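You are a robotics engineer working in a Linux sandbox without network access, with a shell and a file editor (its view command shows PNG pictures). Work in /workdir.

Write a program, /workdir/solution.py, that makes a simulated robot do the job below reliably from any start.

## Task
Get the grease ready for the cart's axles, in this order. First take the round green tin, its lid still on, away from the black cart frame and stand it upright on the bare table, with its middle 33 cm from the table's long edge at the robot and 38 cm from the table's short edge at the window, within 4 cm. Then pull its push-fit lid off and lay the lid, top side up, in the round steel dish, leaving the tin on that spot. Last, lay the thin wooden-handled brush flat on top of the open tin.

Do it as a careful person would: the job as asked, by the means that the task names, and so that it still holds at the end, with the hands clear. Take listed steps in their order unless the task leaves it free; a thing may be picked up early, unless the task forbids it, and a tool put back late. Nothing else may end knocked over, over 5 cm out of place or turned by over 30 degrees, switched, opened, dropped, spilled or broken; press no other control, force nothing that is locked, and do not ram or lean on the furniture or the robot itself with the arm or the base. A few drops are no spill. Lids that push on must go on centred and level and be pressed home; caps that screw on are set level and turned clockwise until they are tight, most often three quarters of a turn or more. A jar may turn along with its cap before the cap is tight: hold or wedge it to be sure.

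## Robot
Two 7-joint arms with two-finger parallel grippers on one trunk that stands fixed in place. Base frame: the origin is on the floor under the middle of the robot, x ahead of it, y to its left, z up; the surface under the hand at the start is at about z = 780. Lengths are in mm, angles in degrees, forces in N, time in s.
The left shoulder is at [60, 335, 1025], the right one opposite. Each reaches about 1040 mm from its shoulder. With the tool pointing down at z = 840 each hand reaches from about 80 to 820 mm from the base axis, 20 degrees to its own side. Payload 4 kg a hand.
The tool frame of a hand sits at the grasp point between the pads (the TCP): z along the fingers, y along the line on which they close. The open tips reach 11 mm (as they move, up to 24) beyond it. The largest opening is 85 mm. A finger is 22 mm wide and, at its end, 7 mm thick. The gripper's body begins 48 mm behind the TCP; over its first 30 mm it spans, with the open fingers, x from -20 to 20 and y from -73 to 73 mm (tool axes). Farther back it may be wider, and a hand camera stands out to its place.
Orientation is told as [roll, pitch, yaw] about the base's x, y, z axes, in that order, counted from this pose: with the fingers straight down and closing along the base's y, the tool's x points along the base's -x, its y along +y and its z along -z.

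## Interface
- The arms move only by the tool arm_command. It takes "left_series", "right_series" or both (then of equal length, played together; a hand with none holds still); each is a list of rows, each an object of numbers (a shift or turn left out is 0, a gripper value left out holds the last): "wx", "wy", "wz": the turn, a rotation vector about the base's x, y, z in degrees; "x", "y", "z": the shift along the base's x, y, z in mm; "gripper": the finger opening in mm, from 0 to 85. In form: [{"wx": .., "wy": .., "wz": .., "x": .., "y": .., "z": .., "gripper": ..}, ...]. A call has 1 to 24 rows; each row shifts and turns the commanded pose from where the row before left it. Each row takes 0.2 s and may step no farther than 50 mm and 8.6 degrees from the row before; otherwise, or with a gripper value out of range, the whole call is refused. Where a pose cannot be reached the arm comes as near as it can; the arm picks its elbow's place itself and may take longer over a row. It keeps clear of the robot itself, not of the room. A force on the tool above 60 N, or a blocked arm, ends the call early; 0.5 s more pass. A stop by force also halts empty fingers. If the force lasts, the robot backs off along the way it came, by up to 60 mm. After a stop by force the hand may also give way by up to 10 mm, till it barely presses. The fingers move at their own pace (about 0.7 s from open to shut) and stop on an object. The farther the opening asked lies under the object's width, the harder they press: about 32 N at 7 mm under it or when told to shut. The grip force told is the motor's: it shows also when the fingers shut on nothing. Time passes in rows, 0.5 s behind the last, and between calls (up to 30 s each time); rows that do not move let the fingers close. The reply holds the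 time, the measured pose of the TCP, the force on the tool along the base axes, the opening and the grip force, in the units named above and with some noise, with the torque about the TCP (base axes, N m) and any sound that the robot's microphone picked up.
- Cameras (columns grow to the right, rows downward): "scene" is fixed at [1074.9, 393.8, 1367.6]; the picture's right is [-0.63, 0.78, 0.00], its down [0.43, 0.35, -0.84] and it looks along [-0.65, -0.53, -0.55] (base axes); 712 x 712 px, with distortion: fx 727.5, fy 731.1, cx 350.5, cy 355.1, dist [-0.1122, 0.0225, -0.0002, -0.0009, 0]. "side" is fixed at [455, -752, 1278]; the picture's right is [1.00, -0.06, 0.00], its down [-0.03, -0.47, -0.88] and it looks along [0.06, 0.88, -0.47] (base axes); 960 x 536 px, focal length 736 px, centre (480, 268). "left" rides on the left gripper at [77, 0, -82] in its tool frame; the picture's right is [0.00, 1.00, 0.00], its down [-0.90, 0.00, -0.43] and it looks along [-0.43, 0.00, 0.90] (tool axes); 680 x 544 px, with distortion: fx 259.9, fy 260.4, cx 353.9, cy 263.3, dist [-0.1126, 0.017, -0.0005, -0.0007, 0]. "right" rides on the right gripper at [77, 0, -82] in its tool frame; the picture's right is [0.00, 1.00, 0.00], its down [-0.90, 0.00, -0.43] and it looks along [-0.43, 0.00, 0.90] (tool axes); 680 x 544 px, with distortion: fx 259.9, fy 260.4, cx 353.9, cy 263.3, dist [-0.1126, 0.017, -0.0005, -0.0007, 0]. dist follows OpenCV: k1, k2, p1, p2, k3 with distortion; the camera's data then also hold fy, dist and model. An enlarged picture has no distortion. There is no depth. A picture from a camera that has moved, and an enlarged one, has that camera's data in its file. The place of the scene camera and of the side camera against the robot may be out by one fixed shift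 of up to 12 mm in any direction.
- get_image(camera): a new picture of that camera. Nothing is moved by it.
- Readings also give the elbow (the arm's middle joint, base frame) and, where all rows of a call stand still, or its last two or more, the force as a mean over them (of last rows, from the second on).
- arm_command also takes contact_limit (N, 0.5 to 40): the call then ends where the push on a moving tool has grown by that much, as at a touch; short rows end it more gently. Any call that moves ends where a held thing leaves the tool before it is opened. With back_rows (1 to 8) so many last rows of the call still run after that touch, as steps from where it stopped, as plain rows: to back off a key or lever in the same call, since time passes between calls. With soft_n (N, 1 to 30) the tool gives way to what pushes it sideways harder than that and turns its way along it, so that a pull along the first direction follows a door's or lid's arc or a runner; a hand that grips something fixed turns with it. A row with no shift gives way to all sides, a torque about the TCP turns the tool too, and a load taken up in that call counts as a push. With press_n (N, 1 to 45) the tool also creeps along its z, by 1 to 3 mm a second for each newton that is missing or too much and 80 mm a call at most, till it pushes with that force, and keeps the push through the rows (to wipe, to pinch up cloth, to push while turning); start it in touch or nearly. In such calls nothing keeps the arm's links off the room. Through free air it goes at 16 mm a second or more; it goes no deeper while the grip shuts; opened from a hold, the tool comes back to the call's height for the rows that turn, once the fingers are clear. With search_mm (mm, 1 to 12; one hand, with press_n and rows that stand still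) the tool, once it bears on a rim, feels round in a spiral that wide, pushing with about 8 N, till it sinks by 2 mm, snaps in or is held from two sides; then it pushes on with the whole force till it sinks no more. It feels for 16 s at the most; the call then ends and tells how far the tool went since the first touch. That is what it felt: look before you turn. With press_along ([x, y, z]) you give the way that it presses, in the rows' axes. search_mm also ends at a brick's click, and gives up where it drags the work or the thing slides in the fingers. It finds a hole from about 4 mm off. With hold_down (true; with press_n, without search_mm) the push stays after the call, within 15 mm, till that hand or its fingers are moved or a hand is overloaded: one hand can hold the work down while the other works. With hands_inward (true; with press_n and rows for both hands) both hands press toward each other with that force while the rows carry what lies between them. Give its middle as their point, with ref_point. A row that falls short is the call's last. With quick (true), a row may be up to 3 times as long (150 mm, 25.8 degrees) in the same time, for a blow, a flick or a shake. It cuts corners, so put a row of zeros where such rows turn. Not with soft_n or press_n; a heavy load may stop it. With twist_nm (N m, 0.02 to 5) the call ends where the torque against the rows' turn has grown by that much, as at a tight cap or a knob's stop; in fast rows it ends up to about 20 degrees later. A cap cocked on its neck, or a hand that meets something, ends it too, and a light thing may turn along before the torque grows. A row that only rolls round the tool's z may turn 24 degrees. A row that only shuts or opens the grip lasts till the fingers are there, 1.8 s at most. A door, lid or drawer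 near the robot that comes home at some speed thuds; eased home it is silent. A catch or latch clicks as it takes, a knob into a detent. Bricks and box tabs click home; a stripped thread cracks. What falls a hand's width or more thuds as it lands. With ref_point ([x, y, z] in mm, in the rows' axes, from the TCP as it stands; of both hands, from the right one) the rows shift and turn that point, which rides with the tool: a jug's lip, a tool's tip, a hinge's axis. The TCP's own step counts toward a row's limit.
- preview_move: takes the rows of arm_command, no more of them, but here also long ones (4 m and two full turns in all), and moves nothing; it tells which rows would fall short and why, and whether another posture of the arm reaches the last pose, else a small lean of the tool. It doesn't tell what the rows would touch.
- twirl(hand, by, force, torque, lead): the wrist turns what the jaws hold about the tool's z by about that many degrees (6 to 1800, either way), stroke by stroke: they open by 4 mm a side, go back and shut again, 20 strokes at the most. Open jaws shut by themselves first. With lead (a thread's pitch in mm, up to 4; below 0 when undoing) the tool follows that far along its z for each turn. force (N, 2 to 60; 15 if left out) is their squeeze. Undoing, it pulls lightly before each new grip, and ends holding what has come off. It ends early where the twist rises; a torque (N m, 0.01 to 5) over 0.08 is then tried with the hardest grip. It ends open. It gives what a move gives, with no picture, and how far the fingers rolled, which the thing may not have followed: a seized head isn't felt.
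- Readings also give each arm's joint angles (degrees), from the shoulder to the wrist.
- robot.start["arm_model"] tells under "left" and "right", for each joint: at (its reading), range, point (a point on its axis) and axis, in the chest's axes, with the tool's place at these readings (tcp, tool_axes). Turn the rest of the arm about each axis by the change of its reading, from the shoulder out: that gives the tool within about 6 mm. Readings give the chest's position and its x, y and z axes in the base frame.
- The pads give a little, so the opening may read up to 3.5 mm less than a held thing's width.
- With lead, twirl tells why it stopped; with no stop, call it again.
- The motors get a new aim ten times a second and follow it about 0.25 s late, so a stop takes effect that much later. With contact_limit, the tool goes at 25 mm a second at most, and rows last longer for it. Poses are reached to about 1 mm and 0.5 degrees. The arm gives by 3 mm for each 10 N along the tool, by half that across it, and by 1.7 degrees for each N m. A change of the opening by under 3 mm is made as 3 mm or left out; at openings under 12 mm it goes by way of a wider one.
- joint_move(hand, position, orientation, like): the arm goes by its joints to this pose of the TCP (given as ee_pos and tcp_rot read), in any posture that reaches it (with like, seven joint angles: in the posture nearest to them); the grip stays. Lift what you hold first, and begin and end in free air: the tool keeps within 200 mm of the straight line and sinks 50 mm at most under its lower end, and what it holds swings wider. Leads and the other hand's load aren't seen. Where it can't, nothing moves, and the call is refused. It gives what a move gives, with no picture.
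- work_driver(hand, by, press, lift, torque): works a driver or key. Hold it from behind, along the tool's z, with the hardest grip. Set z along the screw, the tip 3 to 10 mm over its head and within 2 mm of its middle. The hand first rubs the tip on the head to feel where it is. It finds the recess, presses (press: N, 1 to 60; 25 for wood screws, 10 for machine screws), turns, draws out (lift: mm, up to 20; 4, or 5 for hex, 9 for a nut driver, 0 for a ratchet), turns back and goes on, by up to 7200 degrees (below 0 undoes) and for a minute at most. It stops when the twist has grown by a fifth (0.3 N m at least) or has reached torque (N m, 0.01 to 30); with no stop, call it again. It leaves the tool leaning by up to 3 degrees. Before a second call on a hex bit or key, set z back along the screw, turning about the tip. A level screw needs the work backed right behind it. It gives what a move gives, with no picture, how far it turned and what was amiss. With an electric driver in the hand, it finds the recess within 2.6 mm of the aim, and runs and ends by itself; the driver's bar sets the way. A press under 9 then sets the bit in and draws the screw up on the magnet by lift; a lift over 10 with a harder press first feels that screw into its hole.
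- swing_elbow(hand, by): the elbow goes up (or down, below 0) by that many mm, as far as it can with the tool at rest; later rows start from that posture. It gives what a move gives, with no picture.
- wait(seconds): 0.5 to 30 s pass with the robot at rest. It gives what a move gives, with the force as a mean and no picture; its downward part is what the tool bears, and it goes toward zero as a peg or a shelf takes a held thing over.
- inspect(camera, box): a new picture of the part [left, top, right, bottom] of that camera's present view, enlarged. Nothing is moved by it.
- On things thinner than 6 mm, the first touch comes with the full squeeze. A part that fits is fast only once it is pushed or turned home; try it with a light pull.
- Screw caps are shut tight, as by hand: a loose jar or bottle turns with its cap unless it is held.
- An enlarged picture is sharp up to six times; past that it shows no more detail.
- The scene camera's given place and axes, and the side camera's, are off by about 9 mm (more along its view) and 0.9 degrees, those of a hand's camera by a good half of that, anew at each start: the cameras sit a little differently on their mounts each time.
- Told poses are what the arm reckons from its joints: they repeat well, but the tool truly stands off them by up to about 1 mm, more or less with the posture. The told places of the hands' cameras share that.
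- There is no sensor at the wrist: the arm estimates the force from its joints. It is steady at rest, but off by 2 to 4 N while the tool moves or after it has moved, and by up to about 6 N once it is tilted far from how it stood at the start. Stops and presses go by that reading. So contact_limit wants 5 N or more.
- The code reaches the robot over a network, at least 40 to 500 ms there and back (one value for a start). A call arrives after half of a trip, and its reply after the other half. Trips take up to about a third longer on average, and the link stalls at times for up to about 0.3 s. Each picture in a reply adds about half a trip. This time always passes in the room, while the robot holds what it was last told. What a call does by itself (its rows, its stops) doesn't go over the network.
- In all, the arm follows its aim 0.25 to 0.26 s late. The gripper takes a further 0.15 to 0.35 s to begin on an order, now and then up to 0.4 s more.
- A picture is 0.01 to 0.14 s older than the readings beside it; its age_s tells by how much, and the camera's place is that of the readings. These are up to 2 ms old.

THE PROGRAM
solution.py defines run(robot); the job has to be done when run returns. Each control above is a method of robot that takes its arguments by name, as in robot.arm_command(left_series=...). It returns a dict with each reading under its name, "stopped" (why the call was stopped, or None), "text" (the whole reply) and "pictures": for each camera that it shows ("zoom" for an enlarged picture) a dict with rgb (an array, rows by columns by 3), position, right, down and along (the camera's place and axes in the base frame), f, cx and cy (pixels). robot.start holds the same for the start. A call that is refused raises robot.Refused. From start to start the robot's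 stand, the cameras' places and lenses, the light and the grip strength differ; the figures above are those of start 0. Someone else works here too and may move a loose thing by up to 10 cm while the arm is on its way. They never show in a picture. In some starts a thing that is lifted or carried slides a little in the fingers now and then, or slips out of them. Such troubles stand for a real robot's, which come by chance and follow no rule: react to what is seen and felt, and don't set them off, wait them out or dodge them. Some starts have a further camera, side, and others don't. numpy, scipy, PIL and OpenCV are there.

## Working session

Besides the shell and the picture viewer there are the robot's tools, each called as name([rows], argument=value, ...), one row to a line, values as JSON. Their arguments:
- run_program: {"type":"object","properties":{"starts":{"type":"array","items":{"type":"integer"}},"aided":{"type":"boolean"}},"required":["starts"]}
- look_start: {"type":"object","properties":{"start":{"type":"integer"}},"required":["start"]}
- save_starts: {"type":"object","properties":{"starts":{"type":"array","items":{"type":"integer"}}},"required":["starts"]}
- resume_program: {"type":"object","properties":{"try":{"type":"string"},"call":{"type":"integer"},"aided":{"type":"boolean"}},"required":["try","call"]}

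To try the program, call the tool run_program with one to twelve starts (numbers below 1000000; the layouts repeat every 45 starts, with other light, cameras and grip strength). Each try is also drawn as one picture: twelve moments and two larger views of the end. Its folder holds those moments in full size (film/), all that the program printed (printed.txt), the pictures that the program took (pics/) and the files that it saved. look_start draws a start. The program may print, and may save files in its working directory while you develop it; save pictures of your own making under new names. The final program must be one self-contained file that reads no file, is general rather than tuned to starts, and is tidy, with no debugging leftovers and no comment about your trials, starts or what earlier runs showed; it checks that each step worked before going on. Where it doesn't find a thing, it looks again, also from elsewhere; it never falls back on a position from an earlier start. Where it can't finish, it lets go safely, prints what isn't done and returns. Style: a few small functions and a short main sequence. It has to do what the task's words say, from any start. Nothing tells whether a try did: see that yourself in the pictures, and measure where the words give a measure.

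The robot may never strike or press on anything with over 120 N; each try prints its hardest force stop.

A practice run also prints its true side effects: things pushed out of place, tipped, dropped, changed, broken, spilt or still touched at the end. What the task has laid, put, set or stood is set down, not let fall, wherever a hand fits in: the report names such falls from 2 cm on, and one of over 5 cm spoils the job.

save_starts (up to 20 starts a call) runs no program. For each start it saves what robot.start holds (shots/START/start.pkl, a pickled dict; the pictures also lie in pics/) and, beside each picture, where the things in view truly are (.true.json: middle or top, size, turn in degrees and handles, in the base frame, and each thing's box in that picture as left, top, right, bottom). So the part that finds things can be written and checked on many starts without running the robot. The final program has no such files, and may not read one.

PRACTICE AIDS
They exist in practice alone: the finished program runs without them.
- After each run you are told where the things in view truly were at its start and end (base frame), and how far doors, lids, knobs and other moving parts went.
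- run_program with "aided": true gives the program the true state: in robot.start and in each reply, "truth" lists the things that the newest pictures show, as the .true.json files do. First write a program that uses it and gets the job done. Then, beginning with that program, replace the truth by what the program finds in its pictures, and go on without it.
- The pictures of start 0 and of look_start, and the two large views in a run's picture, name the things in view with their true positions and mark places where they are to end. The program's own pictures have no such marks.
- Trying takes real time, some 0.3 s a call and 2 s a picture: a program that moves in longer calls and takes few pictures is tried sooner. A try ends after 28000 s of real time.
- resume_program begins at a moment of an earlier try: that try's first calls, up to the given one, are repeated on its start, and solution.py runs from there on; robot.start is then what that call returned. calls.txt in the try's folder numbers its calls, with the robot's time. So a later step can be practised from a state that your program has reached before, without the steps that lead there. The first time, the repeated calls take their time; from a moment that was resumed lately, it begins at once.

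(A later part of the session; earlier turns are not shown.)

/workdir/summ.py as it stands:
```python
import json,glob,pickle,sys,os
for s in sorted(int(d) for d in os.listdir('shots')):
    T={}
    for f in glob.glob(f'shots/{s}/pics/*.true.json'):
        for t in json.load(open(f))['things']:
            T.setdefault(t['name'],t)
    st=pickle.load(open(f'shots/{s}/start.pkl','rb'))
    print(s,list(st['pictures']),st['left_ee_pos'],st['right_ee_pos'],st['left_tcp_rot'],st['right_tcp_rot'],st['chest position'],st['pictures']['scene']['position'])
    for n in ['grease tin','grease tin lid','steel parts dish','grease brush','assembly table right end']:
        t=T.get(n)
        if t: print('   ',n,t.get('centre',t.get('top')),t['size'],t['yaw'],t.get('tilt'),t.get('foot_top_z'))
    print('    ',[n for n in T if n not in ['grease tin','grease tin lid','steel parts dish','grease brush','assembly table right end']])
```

View /workdir/m_scene.png

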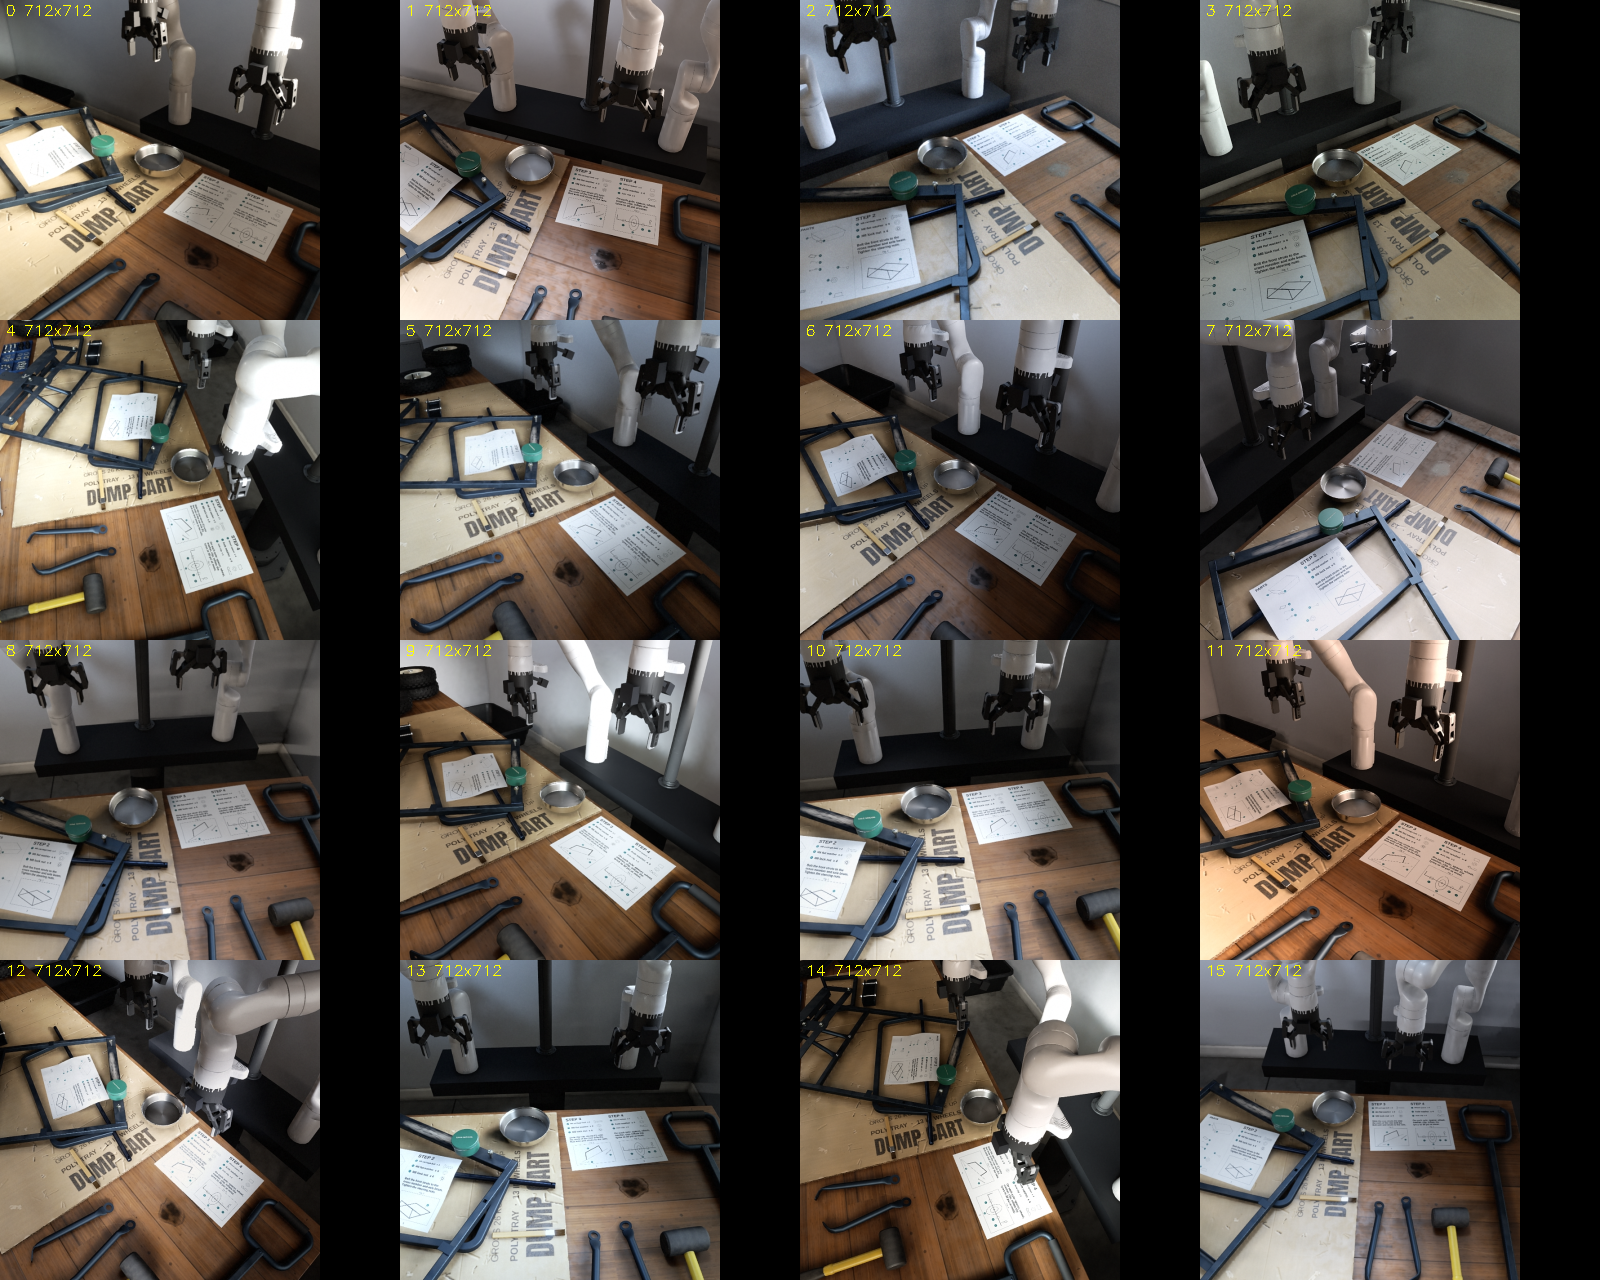

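View /workdir/m_right.png

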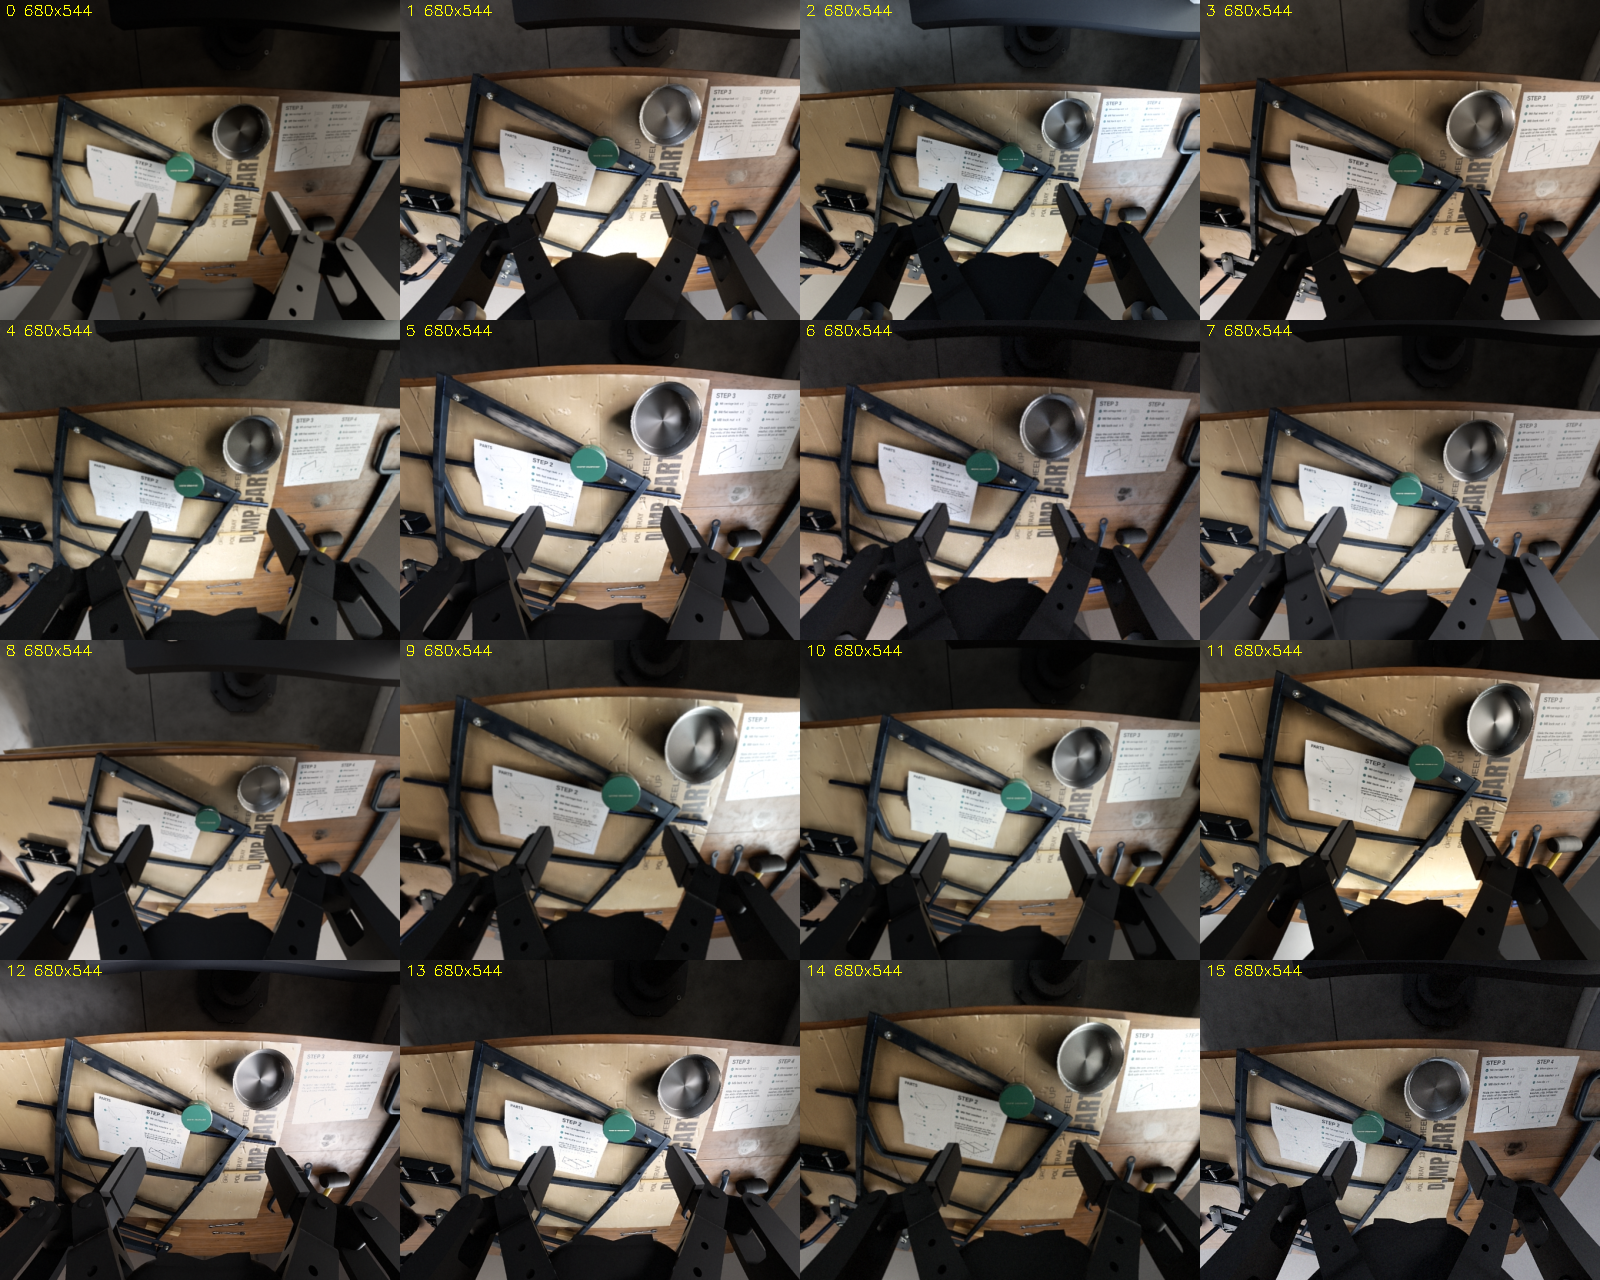

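View /workdir/m_left.png

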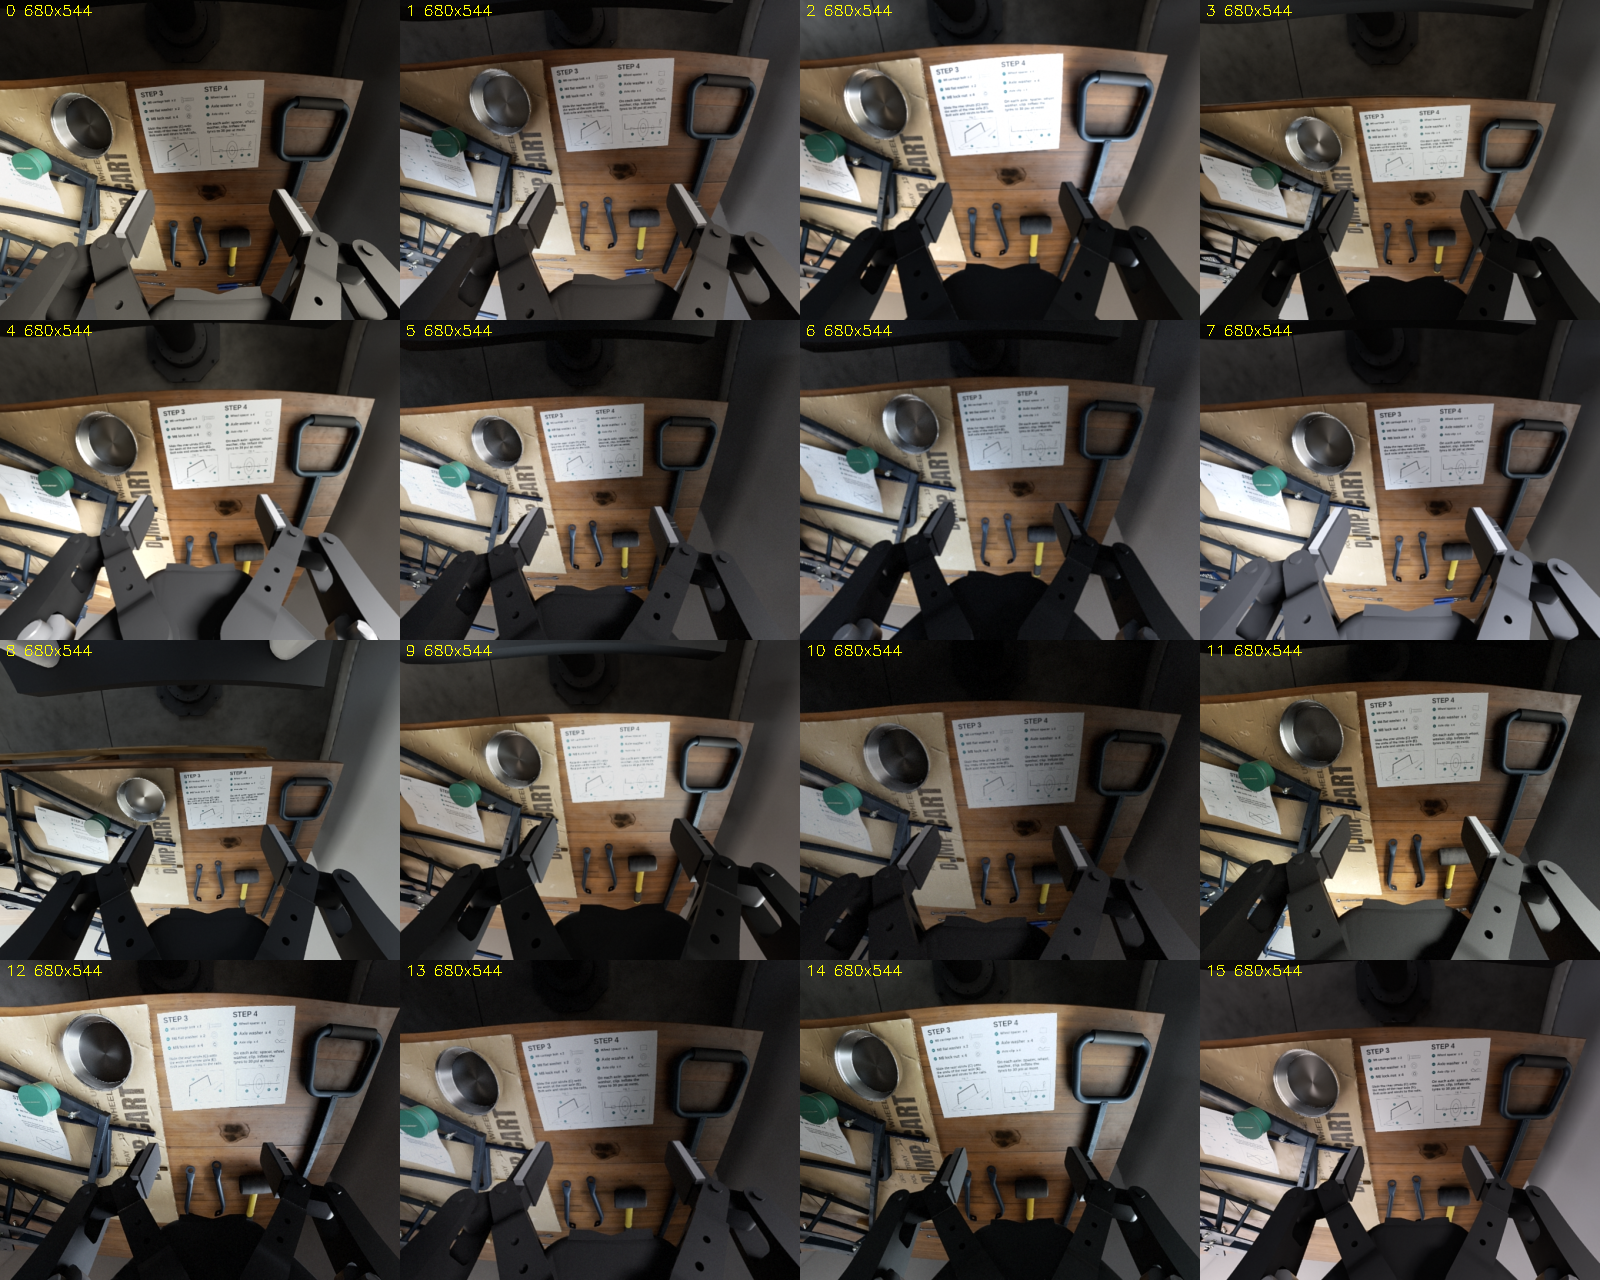

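save_starts(starts=[35,36,37,38,39,40,41,42,43,44])

```text
shots/35: start.pkl, pics/000_scene.true.json, pics/000_right.true.json, pics/000_left.true.json, pics/000_side.true.json
shots/36: start.pkl, pics/000_scene.true.json, pics/000_right.true.json, pics/000_left.true.json, pics/000_side.true.json
shots/37: start.pkl, pics/000_scene.true.json, pics/000_right.true.json, pics/000_left.true.json, pics/000_side.true.json
shots/38: start.pkl, pics/000_scene.true.json, pics/000_right.true.json, pics/000_left.true.json, pics/000_side.true.json
shots/39: start.pkl, pics/000_scene.true.json, pics/000_right.true.json, pics/000_left.true.json, pics/000_side.true.json
shots/40: start.pkl, pics/000_scene.true.json, pics/000_right.true.json, pics/000_left.true.json, pics/000_side.true.json
shots/41: start.pkl, pics/000_scene.true.json, pics/000_right.true.json, pics/000_left.true.json, pics/000_side.true.json
shots/42: start.pkl, pics/000_scene.true.json, pics/000_right.true.json, pics/000_left.true.json, pics/000_side.true.json
shots/43: start.pkl, pics/000_scene.true.json, pics/000_right.true.json, pics/000_left.true.json, pics/000_side.true.json
shots/44: start.pkl, pics/000_scene.true.json, pics/000_right.true.json, pics/000_left.true.json, pics/000_side.true.json
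```

```bash
cd /workdir; python3 summ.py | tail -70 | grep -v "^     \[" | cut -c1-150 | grep -v lid; python3 -c "
import cv2,numpy as np
a=cv2.imread('shots/8/pics/000_left.png'); b=cv2.imread('shots/12/pics/000_side.png')
c=cv2.imread('shots/9/pics/000_side.png'); d=cv2.imread('shots/11/pics/000_scene.png')
g=lambda x:(255*(x/255.)**0.6).astype(np.uint8)
cv2.imwrite('t1.png',np.hstack([g(a),cv2.resize(g(d[:400,300:712]),(560,544))]))
cv2.imwrite('t2.png',np.vstack([g(b),g(c)]))
"
```

```text
35 ['scene', 'right', 'left', 'side'] [406.7, 214.4, 1144.4] [438.7, -138.1, 1114.3] [0.0, 0.0, 0.0] [0.0, -0.1, -0.1] [0.1, 0.0, 1024.9] [ 800.7  683
    grease tin [522.0, -190.0, 844.0] [71.0, 71.0, 36.0] 90.0 0 [826.0, 862.0]
    steel parts dish [440.0, -30.0, 809.0] [150.0, 146.0, 42.0] 90.0 0 [788.0, 830.0]
    grease brush [770.0, -20.0, 792.0] [171.0, 15.0, 7.0] 90.0 0 [788.0, 795.0]
    assembly table right end [660.0, 240.0, 780.0] [280.0, 120.0] 90.0 None None
36 ['scene', 'right', 'left', 'side'] [428.1, 167.2, 1093.1] [485.6, -243.8, 1044.2] [0.0, 0.0, 0.1] [0.0, 0.0, 0.0] [0.0, 0.1, 1024.9] [1068.7  280.8
    grease tin [573.0, -239.0, 844.0] [71.0, 71.0, 36.0] 90.0 0 [826.0, 862.0]
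    steel parts dish [490.0, -80.0, 809.0] [150.0, 146.0, 42.0] 90.0 0 [788.0, 830.0]
    grease brush [820.0, -69.0, 792.0] [171.0, 15.0, 7.0] 90.0 0 [788.0, 795.0]
    assembly table right end [710.0, 190.0, 780.0] [280.0, 120.0] 90.0 None None
37 ['scene', 'right', 'left', 'side'] [432.0, 156.5, 1111.2] [410.9, -206.1, 1117.3] [0.0, 0.0, 0.0] [0.1, 0.0, -0.1] [-0.0, -0.0, 1024.8] [1055.7  13
    grease tin [522.0, -240.0, 844.0] [71.0, 71.0, 36.0] 90.0 0 [826.0, 862.0]
    steel parts dish [440.0, -80.0, 809.0] [150.0, 146.0, 42.0] 90.0 0 [788.0, 830.0]
    grease brush [770.0, -70.0, 792.0] [171.0, 15.0, 7.0] 90.0 0 [788.0, 795.0]
    assembly table right end [660.0, 190.0, 780.0] [280.0, 120.0] 90.0 None None
38 ['scene', 'right', 'left', 'side'] [442.0, 126.2, 1110.1] [415.5, -196.6, 1110.5] [0.0, 0.0, 0.0] [0.0, 0.0, 0.1] [0.0, 0.0, 1024.8] [ 868.4  675. 
    grease tin [573.0, -239.0, 844.0] [71.0, 71.0, 36.0] 90.0 0 [826.0, 862.0]
    steel parts dish [490.0, -80.0, 809.0] [150.0, 146.0, 42.0] 90.0 0 [788.0, 830.0]
    grease brush [820.0, -69.0, 792.0] [171.0, 15.0, 7.0] 90.0 0 [788.0, 795.0]
    assembly table right end [710.0, 190.0, 780.0] [280.0, 120.0] 90.0 None None
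39 ['scene', 'right', 'left', 'side'] [434.4, 150.6, 1080.7] [461.6, -287.0, 1046.6] [0.0, 0.0, 0.0] [0.0, 0.0, 0.0] [-0.1, -0.1, 1024.8] [1084.9   12
    grease tin [523.0, -239.0, 844.0] [71.0, 71.0, 36.0] 90.0 0 [826.0, 862.0]
    steel parts dish [440.0, -80.0, 809.0] [150.0, 146.0, 42.0] 90.0 0 [788.0, 830.0]
    grease brush [770.0, -69.0, 792.0] [171.0, 15.0, 7.0] 90.0 0 [788.0, 795.0]
    assembly table right end [660.0, 190.0, 780.0] [280.0, 120.0] 90.0 None None
40 ['scene', 'right', 'left', 'side'] [438.8, 137.4, 1125.4] [397.8, -230.8, 1099.6] [0.0, 0.0, 0.1] [0.0, 0.0, -0.1] [0.1, 0.1, 1024.8] [ 766.1  617.
    grease tin [523.0, -239.0, 844.0] [71.0, 71.0, 36.0] 90.0 0 [826.0, 862.0]
    steel parts dish [440.0, -80.0, 809.0] [150.0, 146.0, 42.0] 90.0 0 [788.0, 830.0]
    grease brush [770.0, -69.0, 792.0] [171.0, 15.0, 7.0] 90.0 0 [788.0, 795.0]
    assembly table right end [660.0, 190.0, 780.0] [280.0, 120.0] 90.0 None None
41 ['scene', 'right', 'left', 'side'] [500.5, 211.4, 1043.9] [415.8, -197.4, 1073.2] [-0.1, 0.1, 0.2] [0.0, -0.1, -0.2] [-0.0, -0.0, 1024.8] [ 812.2  
    grease tin [522.0, -240.0, 844.0] [71.0, 71.0, 36.0] 90.0 0 [826.0, 862.0]
    steel parts dish [440.0, -80.0, 809.0] [150.0, 146.0, 42.0] 90.0 0 [788.0, 830.0]
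    grease brush [770.0, -70.0, 792.0] [171.0, 15.0, 7.0] 90.0 0 [788.0, 795.0]
    assembly table right end [660.0, 190.0, 780.0] [280.0, 120.0] 90.0 None None
42 ['scene', 'right', 'left', 'side'] [358.9, 112.2, 1148.9] [477.4, -259.3, 1055.1] [0.0, 0.0, 0.0] [0.0, -0.1, 0.0] [0.0, 0.2, 1024.8] [ 836.3  482.
    grease tin [523.0, -239.0, 844.0] [71.0, 71.0, 36.0] 90.0 0 [826.0, 862.0]
    steel parts dish [440.0, -80.0, 809.0] [150.0, 146.0, 42.0] 90.0 0 [788.0, 830.0]
    grease brush [770.0, -69.0, 792.0] [171.0, 15.0, 7.0] 90.0 0 [788.0, 795.0]
    assembly table right end [660.0, 190.0, 780.0] [280.0, 120.0] 90.0 None None
43 ['scene', 'right', 'left', 'side'] [434.3, 151.4, 1102.2] [412.6, -203.2, 1143.1] [0.0, 0.0, 0.0] [0.1, -0.1, 0.0] [0.0, 0.1, 1024.9] [ 133.7 -556.
    grease tin [522.0, -240.0, 844.0] [71.0, 71.0, 36.0] 90.0 0 [826.0, 862.0]
    steel parts dish [440.0, -80.0, 809.0] [150.0, 146.0, 42.0] 90.0 0 [788.0, 830.0]
    grease brush [770.0, -70.0, 792.0] [171.0, 15.0, 7.0] 90.0 0 [788.0, 795.0]
    assembly table right end [660.0, 190.0, 780.0] [280.0, 120.0] 90.0 None None
44 ['scene', 'right', 'left', 'side'] [443.9, 121.2, 1044.4] [468.0, -277.1, 1097.4] [0.0, 0.0, 0.1] [0.1, -0.2, 0.0] [0.1, 0.2, 1024.9] [1142.7  298.
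    grease tin [523.0, -239.0, 844.0] [71.0, 71.0, 36.0] 90.0 0 [826.0, 862.0]
    steel parts dish [440.0, -80.0, 809.0] [150.0, 146.0, 42.0] 90.0 0 [788.0, 830.0]
    grease brush [770.0, -69.0, 792.0] [171.0, 15.0, 7.0] 90.0 0 [788.0, 795.0]
    assembly table right end [660.0, 190.0, 780.0] [280.0, 120.0] 90.0 None None
```

View /workdir/t1.png

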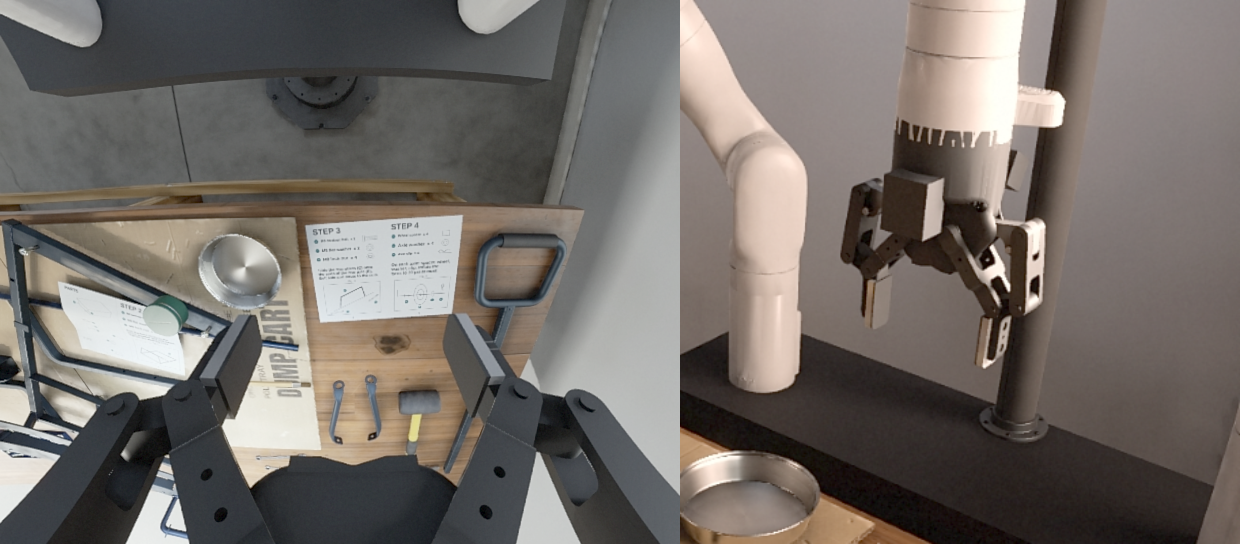

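```bash
mkdir -p /workdir/dev; cd /workdir; cat > dev/base.py <<'E'
import numpy as np, cv2, pickle
from scipy.spatial.transform import Rotation as Rot

DOWN = np.diag([-1.0, 1.0, -1.0])

def rpy(r): return Rot.from_euler('xyz', r, degrees=True).as_matrix() @ DOWN

class Rig:
    def __init__(s, robot):
        s.robot = robot; s.last = robot.start
        s.cmd = {h: s.pose(h) for h in ('left', 'right')}
    def pose(s, h):
        return np.array(s.last[h + '_ee_pos'], float), rpy(s.last[h + '_tcp_rot'])
    def rows(s, h, p, R, grip=None, step=40., turn=8., n=None):
        p0, R0 = s.pose(h)
        d = np.array(p, float) - p0
        w = Rot.from_matrix(R @ R0.T).as_rotvec(degrees=True)
        n = n or max(1, int(np.ceil(max(np.linalg.norm(d) / step, np.linalg.norm(w) / turn))))
        row = dict(zip(('x', 'y', 'z', 'wx', 'wy', 'wz'), map(float, np.r_[d, w] / n)))
        if grip is not None: row['gripper'] = float(grip)
        return [row] * n
    def go(s, h, p, R, grip=None, step=40., **kw):
        rows = s.rows(h, p, R, grip, step)
        for i in range(0, len(rows), 24):
            s.last = s.robot.arm_command(**{h + '_series': rows[i:i + 24]}, **kw)
            if s.last['stopped']: break
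        s.say(h)
        return s.last
    def say(s, h):
        r = s.last
        print(h, 't', r['time'], r[h + '_ee_pos'], r[h + '_tcp_rot'], 'F', r[h + '_ft_force'], 'w', r[h + '_width'], r[h + '_gripper_force'], 'J', r[h + '_joint angles'], 'stop', r['stopped'], list(r.get('pictures', {})))
E
cat dev/base.py > solution.py; cat >> solution.py <<'E'

def run(robot):
    g = Rig(robot)
    print(robot.start.keys()); print(robot.start.get('truth'))
    r = g.go('left', [520, 200, 1000], rpy([0, 0, 0]))
    print(r['text']); print(r.keys())
    r = g.go('right', [560, -330, 980], rpy([0, 0, 0]))
    r = robot.get_image(camera='side'); print(r['text'], r.keys())
    r = robot.inspect(camera='side', box=[400, 0, 760, 300]); print(r['text'], {k: v for k, v in r['pictures']['zoom'].items() if k != 'rgb'}, r['pictures']['zoom']['rgb'].shape)
    r = g.go('right', [560, -330, 980], rpy([0, 0, 90]))
    r = robot.inspect(camera='side', box=[400, 0, 760, 300])
    r = robot.inspect(camera='right', box=[200, 150, 500, 450]); print(r['text'], {k: v for k, v in r['pictures']['zoom'].items() if k != 'rgb'}, r['pictures']['zoom']['rgb'].shape)
    r = robot.inspect(camera='right', box=[0, 0, 680, 544]); print(r['text'], {k: v for k, v in r['pictures']['zoom'].items() if k != 'rgb'}, r['pictures']['zoom']['rgb'].shape)
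    r = robot.get_image(camera='right')
    r = robot.preview_move(left_series=[dict(x=100, z=-150, wy=-75)]); print(r['text'], r.keys())
E
```

```text
(no output)
```

run_program(starts=[0], aided=true)

```text
start 0: the program ran to its end; ended at 7 s after 10 calls; force stops 0; side effects: none; picture: runs/004_start0/film.png
truly, at the start (base frame, mm): grease tin middle [523.0, -289.0, 844.0], turned 90.0 degrees; assembly table right end top [660.0, 140.0, 780.0], turned 90.0 degrees; grease brush middle [770.0, -119.0, 792.0], turned 90.0 degrees; wheel fitting sheet middle [465.0, 135.0, 780.0], its own corners [[583.0, 1.0, 780.0], [563.0, 284.0, 780.0], [347.0, 269.0, 780.0], [367.0, -14.0, 780.0]], 100% lying open; grease tin lid middle [523.0, -289.0, 859.0], turned 90.0 degrees; lock nut middle [563.0, -218.0, 849.0], turned 90.0 degrees; steel parts dish middle [440.0, -130.0, 809.0], turned 90.0 degrees; lock nut middle [383.0, -542.0, 849.0], turned 90.0 degrees; tow handle middle [812.0, 400.0, 793.0], turned 90.0 degrees
truly, at the end (base frame, mm): grease tin middle [523.0, -289.0, 844.0], turned 90.0 degrees; assembly table right end top [660.0, 140.0, 780.0], turned 90.0 degrees; grease brush middle [770.0, -119.0, 792.0], turned 90.0 degrees; grease tin lid middle [523.0, -289.0, 859.0], turned 90.0 degrees; lock nut middle [563.0, -218.0, 849.0], turned 90.0 degrees; wheel fitting sheet middle [465.0, 135.0, 780.0], its own corners [[583.0, 1.0, 780.0], [563.0, 284.0, 780.0], [347.0, 269.0, 780.0], [367.0, -14.0, 780.0]], 100% lying open; instruction leaflet middle [616.0, -468.0, 797.0], its own corners [[681.0, -634.0, 790.0], [757.0, -361.0, 788.0], [551.0, -302.0, 806.0], [475.0, -576.0, 801.0]], 100% lying open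; rear axle assembly middle [668.0, -471.0, 798.0], turned 80.0 degrees; steel parts dish middle [440.0, -130.0, 809.0], turned 90.0 degrees; lock nut middle [383.0, -542.0, 849.0], turned 90.0 degrees; tow handle middle [812.0, 400.0, 793.0], turned 90.0 degrees; cart chassis middle [773.0, -549.0, 857.0], turned 90.0 degrees; rubber mallet middle [950.0, 245.0, 809.0], turned -177.0 degrees; flattened carton middle [718.0, -665.0, 784.0], turned 90.0 degrees; left rear strut middle [874.0, 119.0, 785.0], turned 123.0 degrees
8, 148.5] stop None []
time: 1.3
left_ee_pos: [520.4, 199.7, 1000.0]
left_tcp_rot: [-0.1, 0.2, 0.1]
left_ft_force: [-0.7, 0.4, 0.7]
left_moment: [-0.15, 0.01, -0.06]
left_width: 85.1
left_gripper_force: 0.1
left_joint angles: [-7.6, 30.2, -37.9, 81.4, 18.5, 74.8, 148.5]
left_elbow: [266.0, 364.0, 1390.1]
right_ee_pos: [405.9, -215.7, 1117.6]
right_tcp_rot: [-0.1, 0.0, 0.1]
right_ft_force: [0.5, -0.4, -0.6]
right_moment: [0.17, 0.04, 0.01]
right_width: 85.1
right_gripper_force: 0.0
right_joint angles: [-35.5, 19.7, -75.2, 84.4, 19.0, 90.3, 141.4]
right_elbow: [165.0, -417.0, 1423.2]
left joints allow a turn about the tool's z of: [60.0, -360.0]
chest position: [-0.2, 0.0, 1024.7]
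chest axes: [[1.0, 0.0, 0.0], [0.0, 1.0, 0.0], [0.0, 0.0, 1.0]]
dict_keys(['stopped', 'text', 'time', 'left_ee_pos', 'left_tcp_rot', 'left_ft_force', 'left_moment', 'left_width', 'left_gripper_force', 'left_joint angles', 'left_elbow', 'right_ee_pos', 'right_tcp_rot', 'right_ft_force', 'right_moment', 'right_width', 'right_gripper_force', 'right_joint angles', 'right_elbow', "left joints allow a turn about the tool's z of", 'chest position', 'chest axes', 'truth', 'pictures'])
right t 3.1 [560.9, -330.1, 979.3] [0.1, 0.2, 0.2] F [-1.3, -0.3, -0.8] w 85.1 0.0 J [-32.0, 42.6, -61.6, 78.6, 37.0, 80.3, 151.1] stop None []
taken dict_keys(['stopped', 'text', 'taken', 'truth', 'pictures'])
1.79 times; it has an f, cx and cy of its own {'position': array([ 455., -752., 1278.]), 'right': array([ 0.9979, -0.0643,  0.    ]), 'down': array([-0.0302, -0.4683, -0.883 ]), 'along': array([ 0.0568,  0.8812, -0.4693]), 'f': 1315.6, 'cx': 301.3, 'cy': 478.8, 'age_s': 0.087} (536, 960, 3)
right t 6.0 [558.8, -330.3, 980.1] [0.1, 0.0, 49.3] F [-1.2, 1.1, -0.2] w 85.1 0.0 J [-31.5, 75.1, -115.9, 79.1, 78.6, 117.6, 175.4] stop None []
1.66 times; it has an f, cx and cy of its own {'position': array([ 508.9, -388.4, 1061.6]), 'right': array([-0.7585,  0.6517,  0.0024]), 'down': array([0.5895, 0.6846, 0.4287]), 'along': array([ 0.2777,  0.3266, -0.9035]), 'f': 432.5, 'cx': 347.0, 'cy': 200.1, 'age_s': 0.039} (545, 680, 3)
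0.82 times; it has an f, cx and cy of its own {'position': array([ 508.9, -388.4, 1061.7]), 'right': array([-0.7584,  0.6518,  0.0023]), 'down': array([0.5896, 0.6845, 0.4288]), 'along': array([ 0.2779,  0.3266, -0.9034]), 'f': 213.0, 'cx': 352.6, 'cy': 263.6, 'age_s': 0.039} (545, 680, 3)
every row is in reach dict_keys(['stopped', 'text', 'every row is in reach', 'truth', 'pictures'])
```

```bash
cd /workdir; ls -R runs/004_start0 | head -50; cat runs/004_start0/calls.txt; cat runs/004_start0/pics/*zoom*.json
```

```text
runs/004_start0:
calls.txt
film
film.png
pics
printed.txt
solution.py

runs/004_start0/film:
00_0s.png
01_0s.png
02_0s.png
03_6s.png
04_6s.png
05_6s.png
06_6s.png
07_6s.png
08_6s.png
09_7s.png
10_7s.png
11_7s.png

runs/004_start0/pics:
000_left.json
000_left.png
000_right.json
000_right.png
000_scene.json
000_scene.png
000_side.json
000_side.png
003_side.json
003_side.png
004_zoom.json
004_zoom.png
007_zoom.json
007_zoom.png
008_zoom.json
008_zoom.png
009_zoom.json
009_zoom.png
010_right.json
010_right.png
1 1.3 s arm_command
2 3.1 s arm_command
3 3.2 s get_image
4 3.5 s inspect
5 6.0 s arm_command
6 6.2 s inspect
7 6.4 s inspect
8 6.6 s inspect
9 6.8 s get_image
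10 7.0 s preview_move
{"position": [455.0, -752.0, 1278.0], "right": [0.9979, -0.0643, 0.0], "down": [-0.0302, -0.4683, -0.883], "along": [0.0568, 0.8812, -0.4693], "f": 1315.6, "cx": 301.3, "cy": 478.8, "age_s": 0.087}{"position": [455.0, -752.0, 1278.0], "right": [0.9979, -0.0643, 0.0], "down": [-0.0302, -0.4683, -0.883], "along": [0.0568, 0.8812, -0.4693], "f": 1315.6, "cx": 301.3, "cy": 478.8, "age_s": 0.078}{"position": [508.9, -388.4, 1061.6], "right": [-0.7585, 0.6517, 0.0024], "down": [0.5895, 0.6846, 0.4287], "along": [0.2777, 0.3266, -0.9035], "f": 432.5, "cx": 347.0, "cy": 200.1, "age_s": 0.039}{"position": [508.9, -388.4, 1061.7], "right": [-0.7584, 0.6518, 0.0023], "down": [0.5896, 0.6845, 0.4288], "along": [0.2779, 0.3266, -0.9034], "f": 213.0, "cx": 352.6, "cy": 263.6, "age_s": 0.039}
```

View /workdir/runs/004_start0/pics/004_zoom.png

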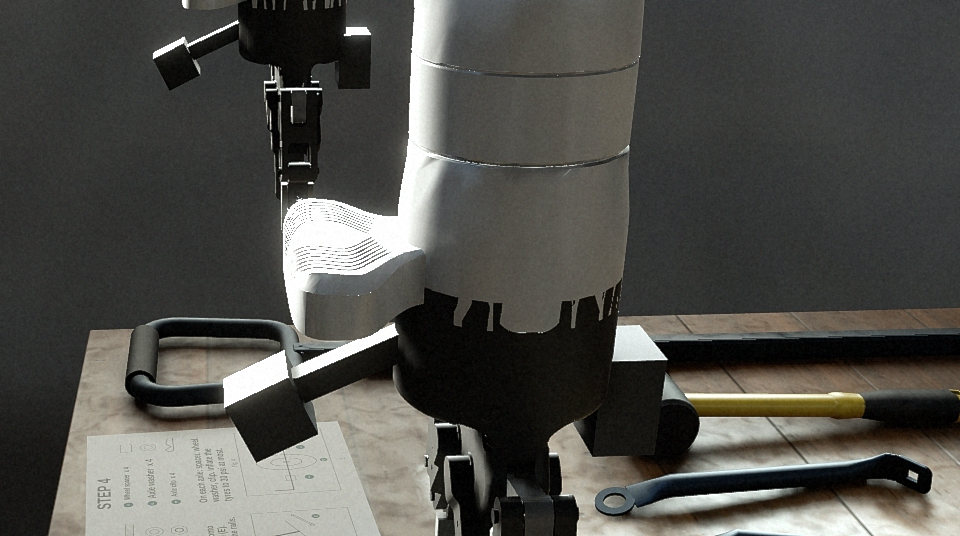

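View /workdir/runs/004_start0/pics/008_zoom.png

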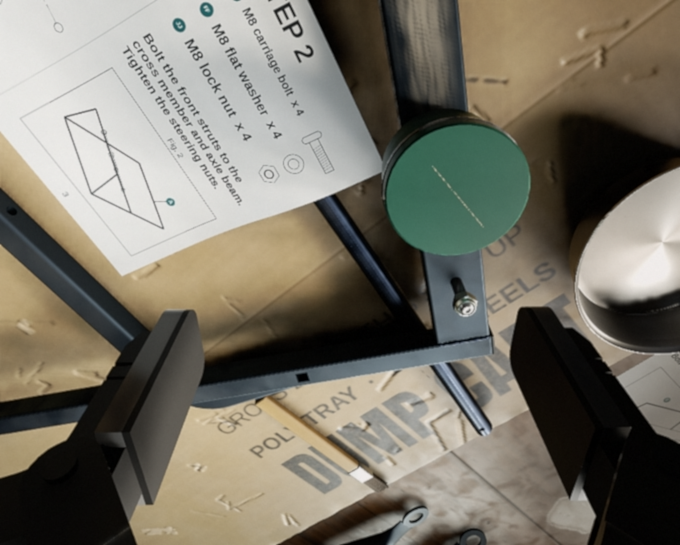

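```bash
cd /workdir; cat > dev/m1.py <<'E'
import json,numpy as np,cv2
c=json.load(open('runs/004_start0/pics/004_zoom.json'))
def bp(u,v,y):
    d=np.array(c['along'])+np.array(c['right'])*(u-c['cx'])/c['f']+np.array(c['down'])*(v-c['cy'])/c['f']
    p=np.array(c['position']); return p+d*(y-p[1])/d[1]
T=np.array([520.4,199.7,1000])
for n,u,v,y in [('block top out',370,35,185),('block bot out',370,88,185),('block bot in',338,88,185),('cam a',153,55,188),('cam b',168,89,188),('cam c',200,73,188),('cam d',186,42,188),('body l',239,40,200),('body r',345,25,200),('link l',266,100,140),('link r',321,100,140)]:
    print(n,np.round(bp(u,v,y)-T,1))
T=np.array([560.9, -330.1, 979.3])
for n,u,v,y in [('R block top out',667,359,-345),('R block bot out',657,455,-345),('R block bot in',595,456,-345),('R block far',640,326,-315),('cam a',224,405,-342),('cam b',256,462,-342),('cam c',317,430,-342),('cam d',290,377,-342),('body l',394,370,-330),('body r',612,370,-330),('vis l',284,230,-330),('arm l',410,130,-330),('arm r',632,130,-330)]:
    print(n,np.round(bp(u,v,y)-T,1))
im=cv2.imread('runs/004_start0/pics/004_zoom.png')
cv2.imwrite('t1.png',cv2.resize((255*(im[:260,130:420]/255.)**0.5).astype(np.uint8),None,fx=3,fy=3,interpolation=cv2.INTER_CUBIC))
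E
python3 dev/m1.py
```

```text
block top out [ 42.3 -14.7 122.9]
block bot out [ 43.2 -14.7  87.3]
block bot in [ 20.7 -14.7  87.6]
cam a [-107.   -11.7  110.8]
cam b [-97.8 -11.7  87.8]
cam c [-75.2 -11.7  98.4]
cam d [-84.  -11.7 119.2]
body l [-47.5   0.3 118.1]
body r [ 26.4   0.3 127.3]
link l [-31.5 -59.7  89.5]
link r [  5.3 -59.7  89. ]
R block top out [ 45.5 -14.9 124. ]
R block bot out [ 46.7 -14.9  87.2]
R block bot in [ 24.4 -14.9  87.5]
R block far [ 44.9  15.1 124.3]
cam a [-106.   -11.9  109.8]
cam b [-95.4 -11.9  87.6]
cam c [-74.  -11.9  99.3]
cam d [-83.3 -11.9 119.6]
body l [-4.61e+01  1.00e-01  1.16e+02]
body r [3.170e+01 1.000e-01 1.139e+02]
vis l [-8.440e+01  1.000e-01  1.673e+02]
arm l [-4.380e+01  1.000e-01  1.995e+02]
arm r [2.880e+01 1.000e-01 1.984e+02]
```

View /workdir/t1.png

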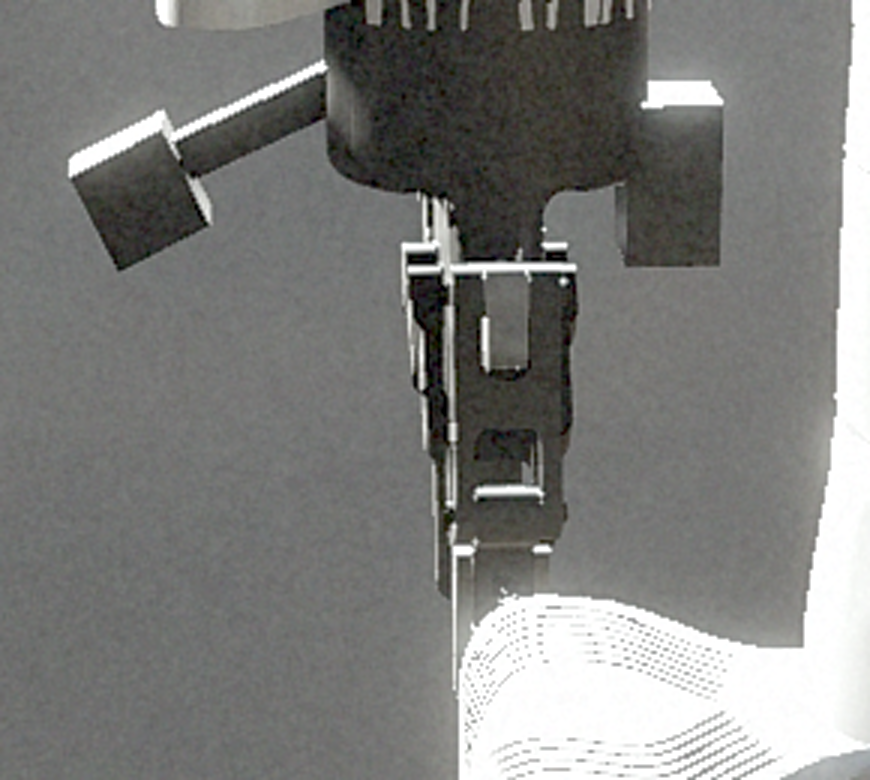

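```bash
cd /workdir; cat >> dev/base.py <<'E'

def tool(az, lean):
    """camera towards azimuth az; fingers swung by lean towards az (camera on top if lean>0)"""
    return Rot.from_euler('ZY', [az, -lean], degrees=True).as_matrix() @ np.diag([1., -1., -1.])
def truth(r, name):
    for t in r.get('truth', []):
        if t['name'] == name: return t
def look(g, cam='scene'):
    r = g.robot.get_image(camera=cam)
    for n in ('grease tin', 'grease tin lid', 'grease brush', 'steel parts dish'):
        t = truth(r, n)
        if t: print('   T', n, t['centre'], t['yaw'], t['tilt'], t['foot_top_z'])
    return r
def grip(g, h, w, n=5):
    g.last = g.robot.arm_command(**{h + '_series': [dict(gripper=float(w))] + [dict()] * n}); g.say(h)
E
cat dev/base.py > solution.py; cat >> solution.py <<'E'

def run(robot):
    g = Rig(robot)
    tin = np.array(truth(robot.start, 'grease tin')['centre']); goal = np.array(truth(robot.start, 'assembly table right end')['top'])
    g.go('left', [400, 400, 1100], rpy([0, 0, 0]))
    g.go('right', [tin[0], tin[1]+50, 1000], tool(110, 0))
    g.go('right', [tin[0]+50, tin[1]+200, 980], tool(70, 35))
    for th in (15, 25, 35):
        R = tool(70, 90 - th)
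        g.go('right', goal + [0, 0, 100], R)
        g.go('right', goal + [0, 0, 50], R)
        r = g.go('right', goal + [0, 0, 5], R, step=5, contact_limit=6); print(r['text'].split('\n')[0:3])
        look(g, 'side'); look(g, 'scene')
        g.go('right', goal + [0, 0, 100], R)
    for w in (85, 71, 12):
        R = tool(70, 50)
        g.go('right', goal + [0, 0, 60], R, grip=w)
        grip(g, 'right', w)
        r = g.go('right', goal + [0, 0, 5], R, step=5, contact_limit=6); print(r['text'].split('\n')[0:3])
        g.last = robot.wait(seconds=0.5); g.say('right')
    g.go('right', goal + [0, 0, 100], R, grip=85)
E
```

```text
(no output)
```

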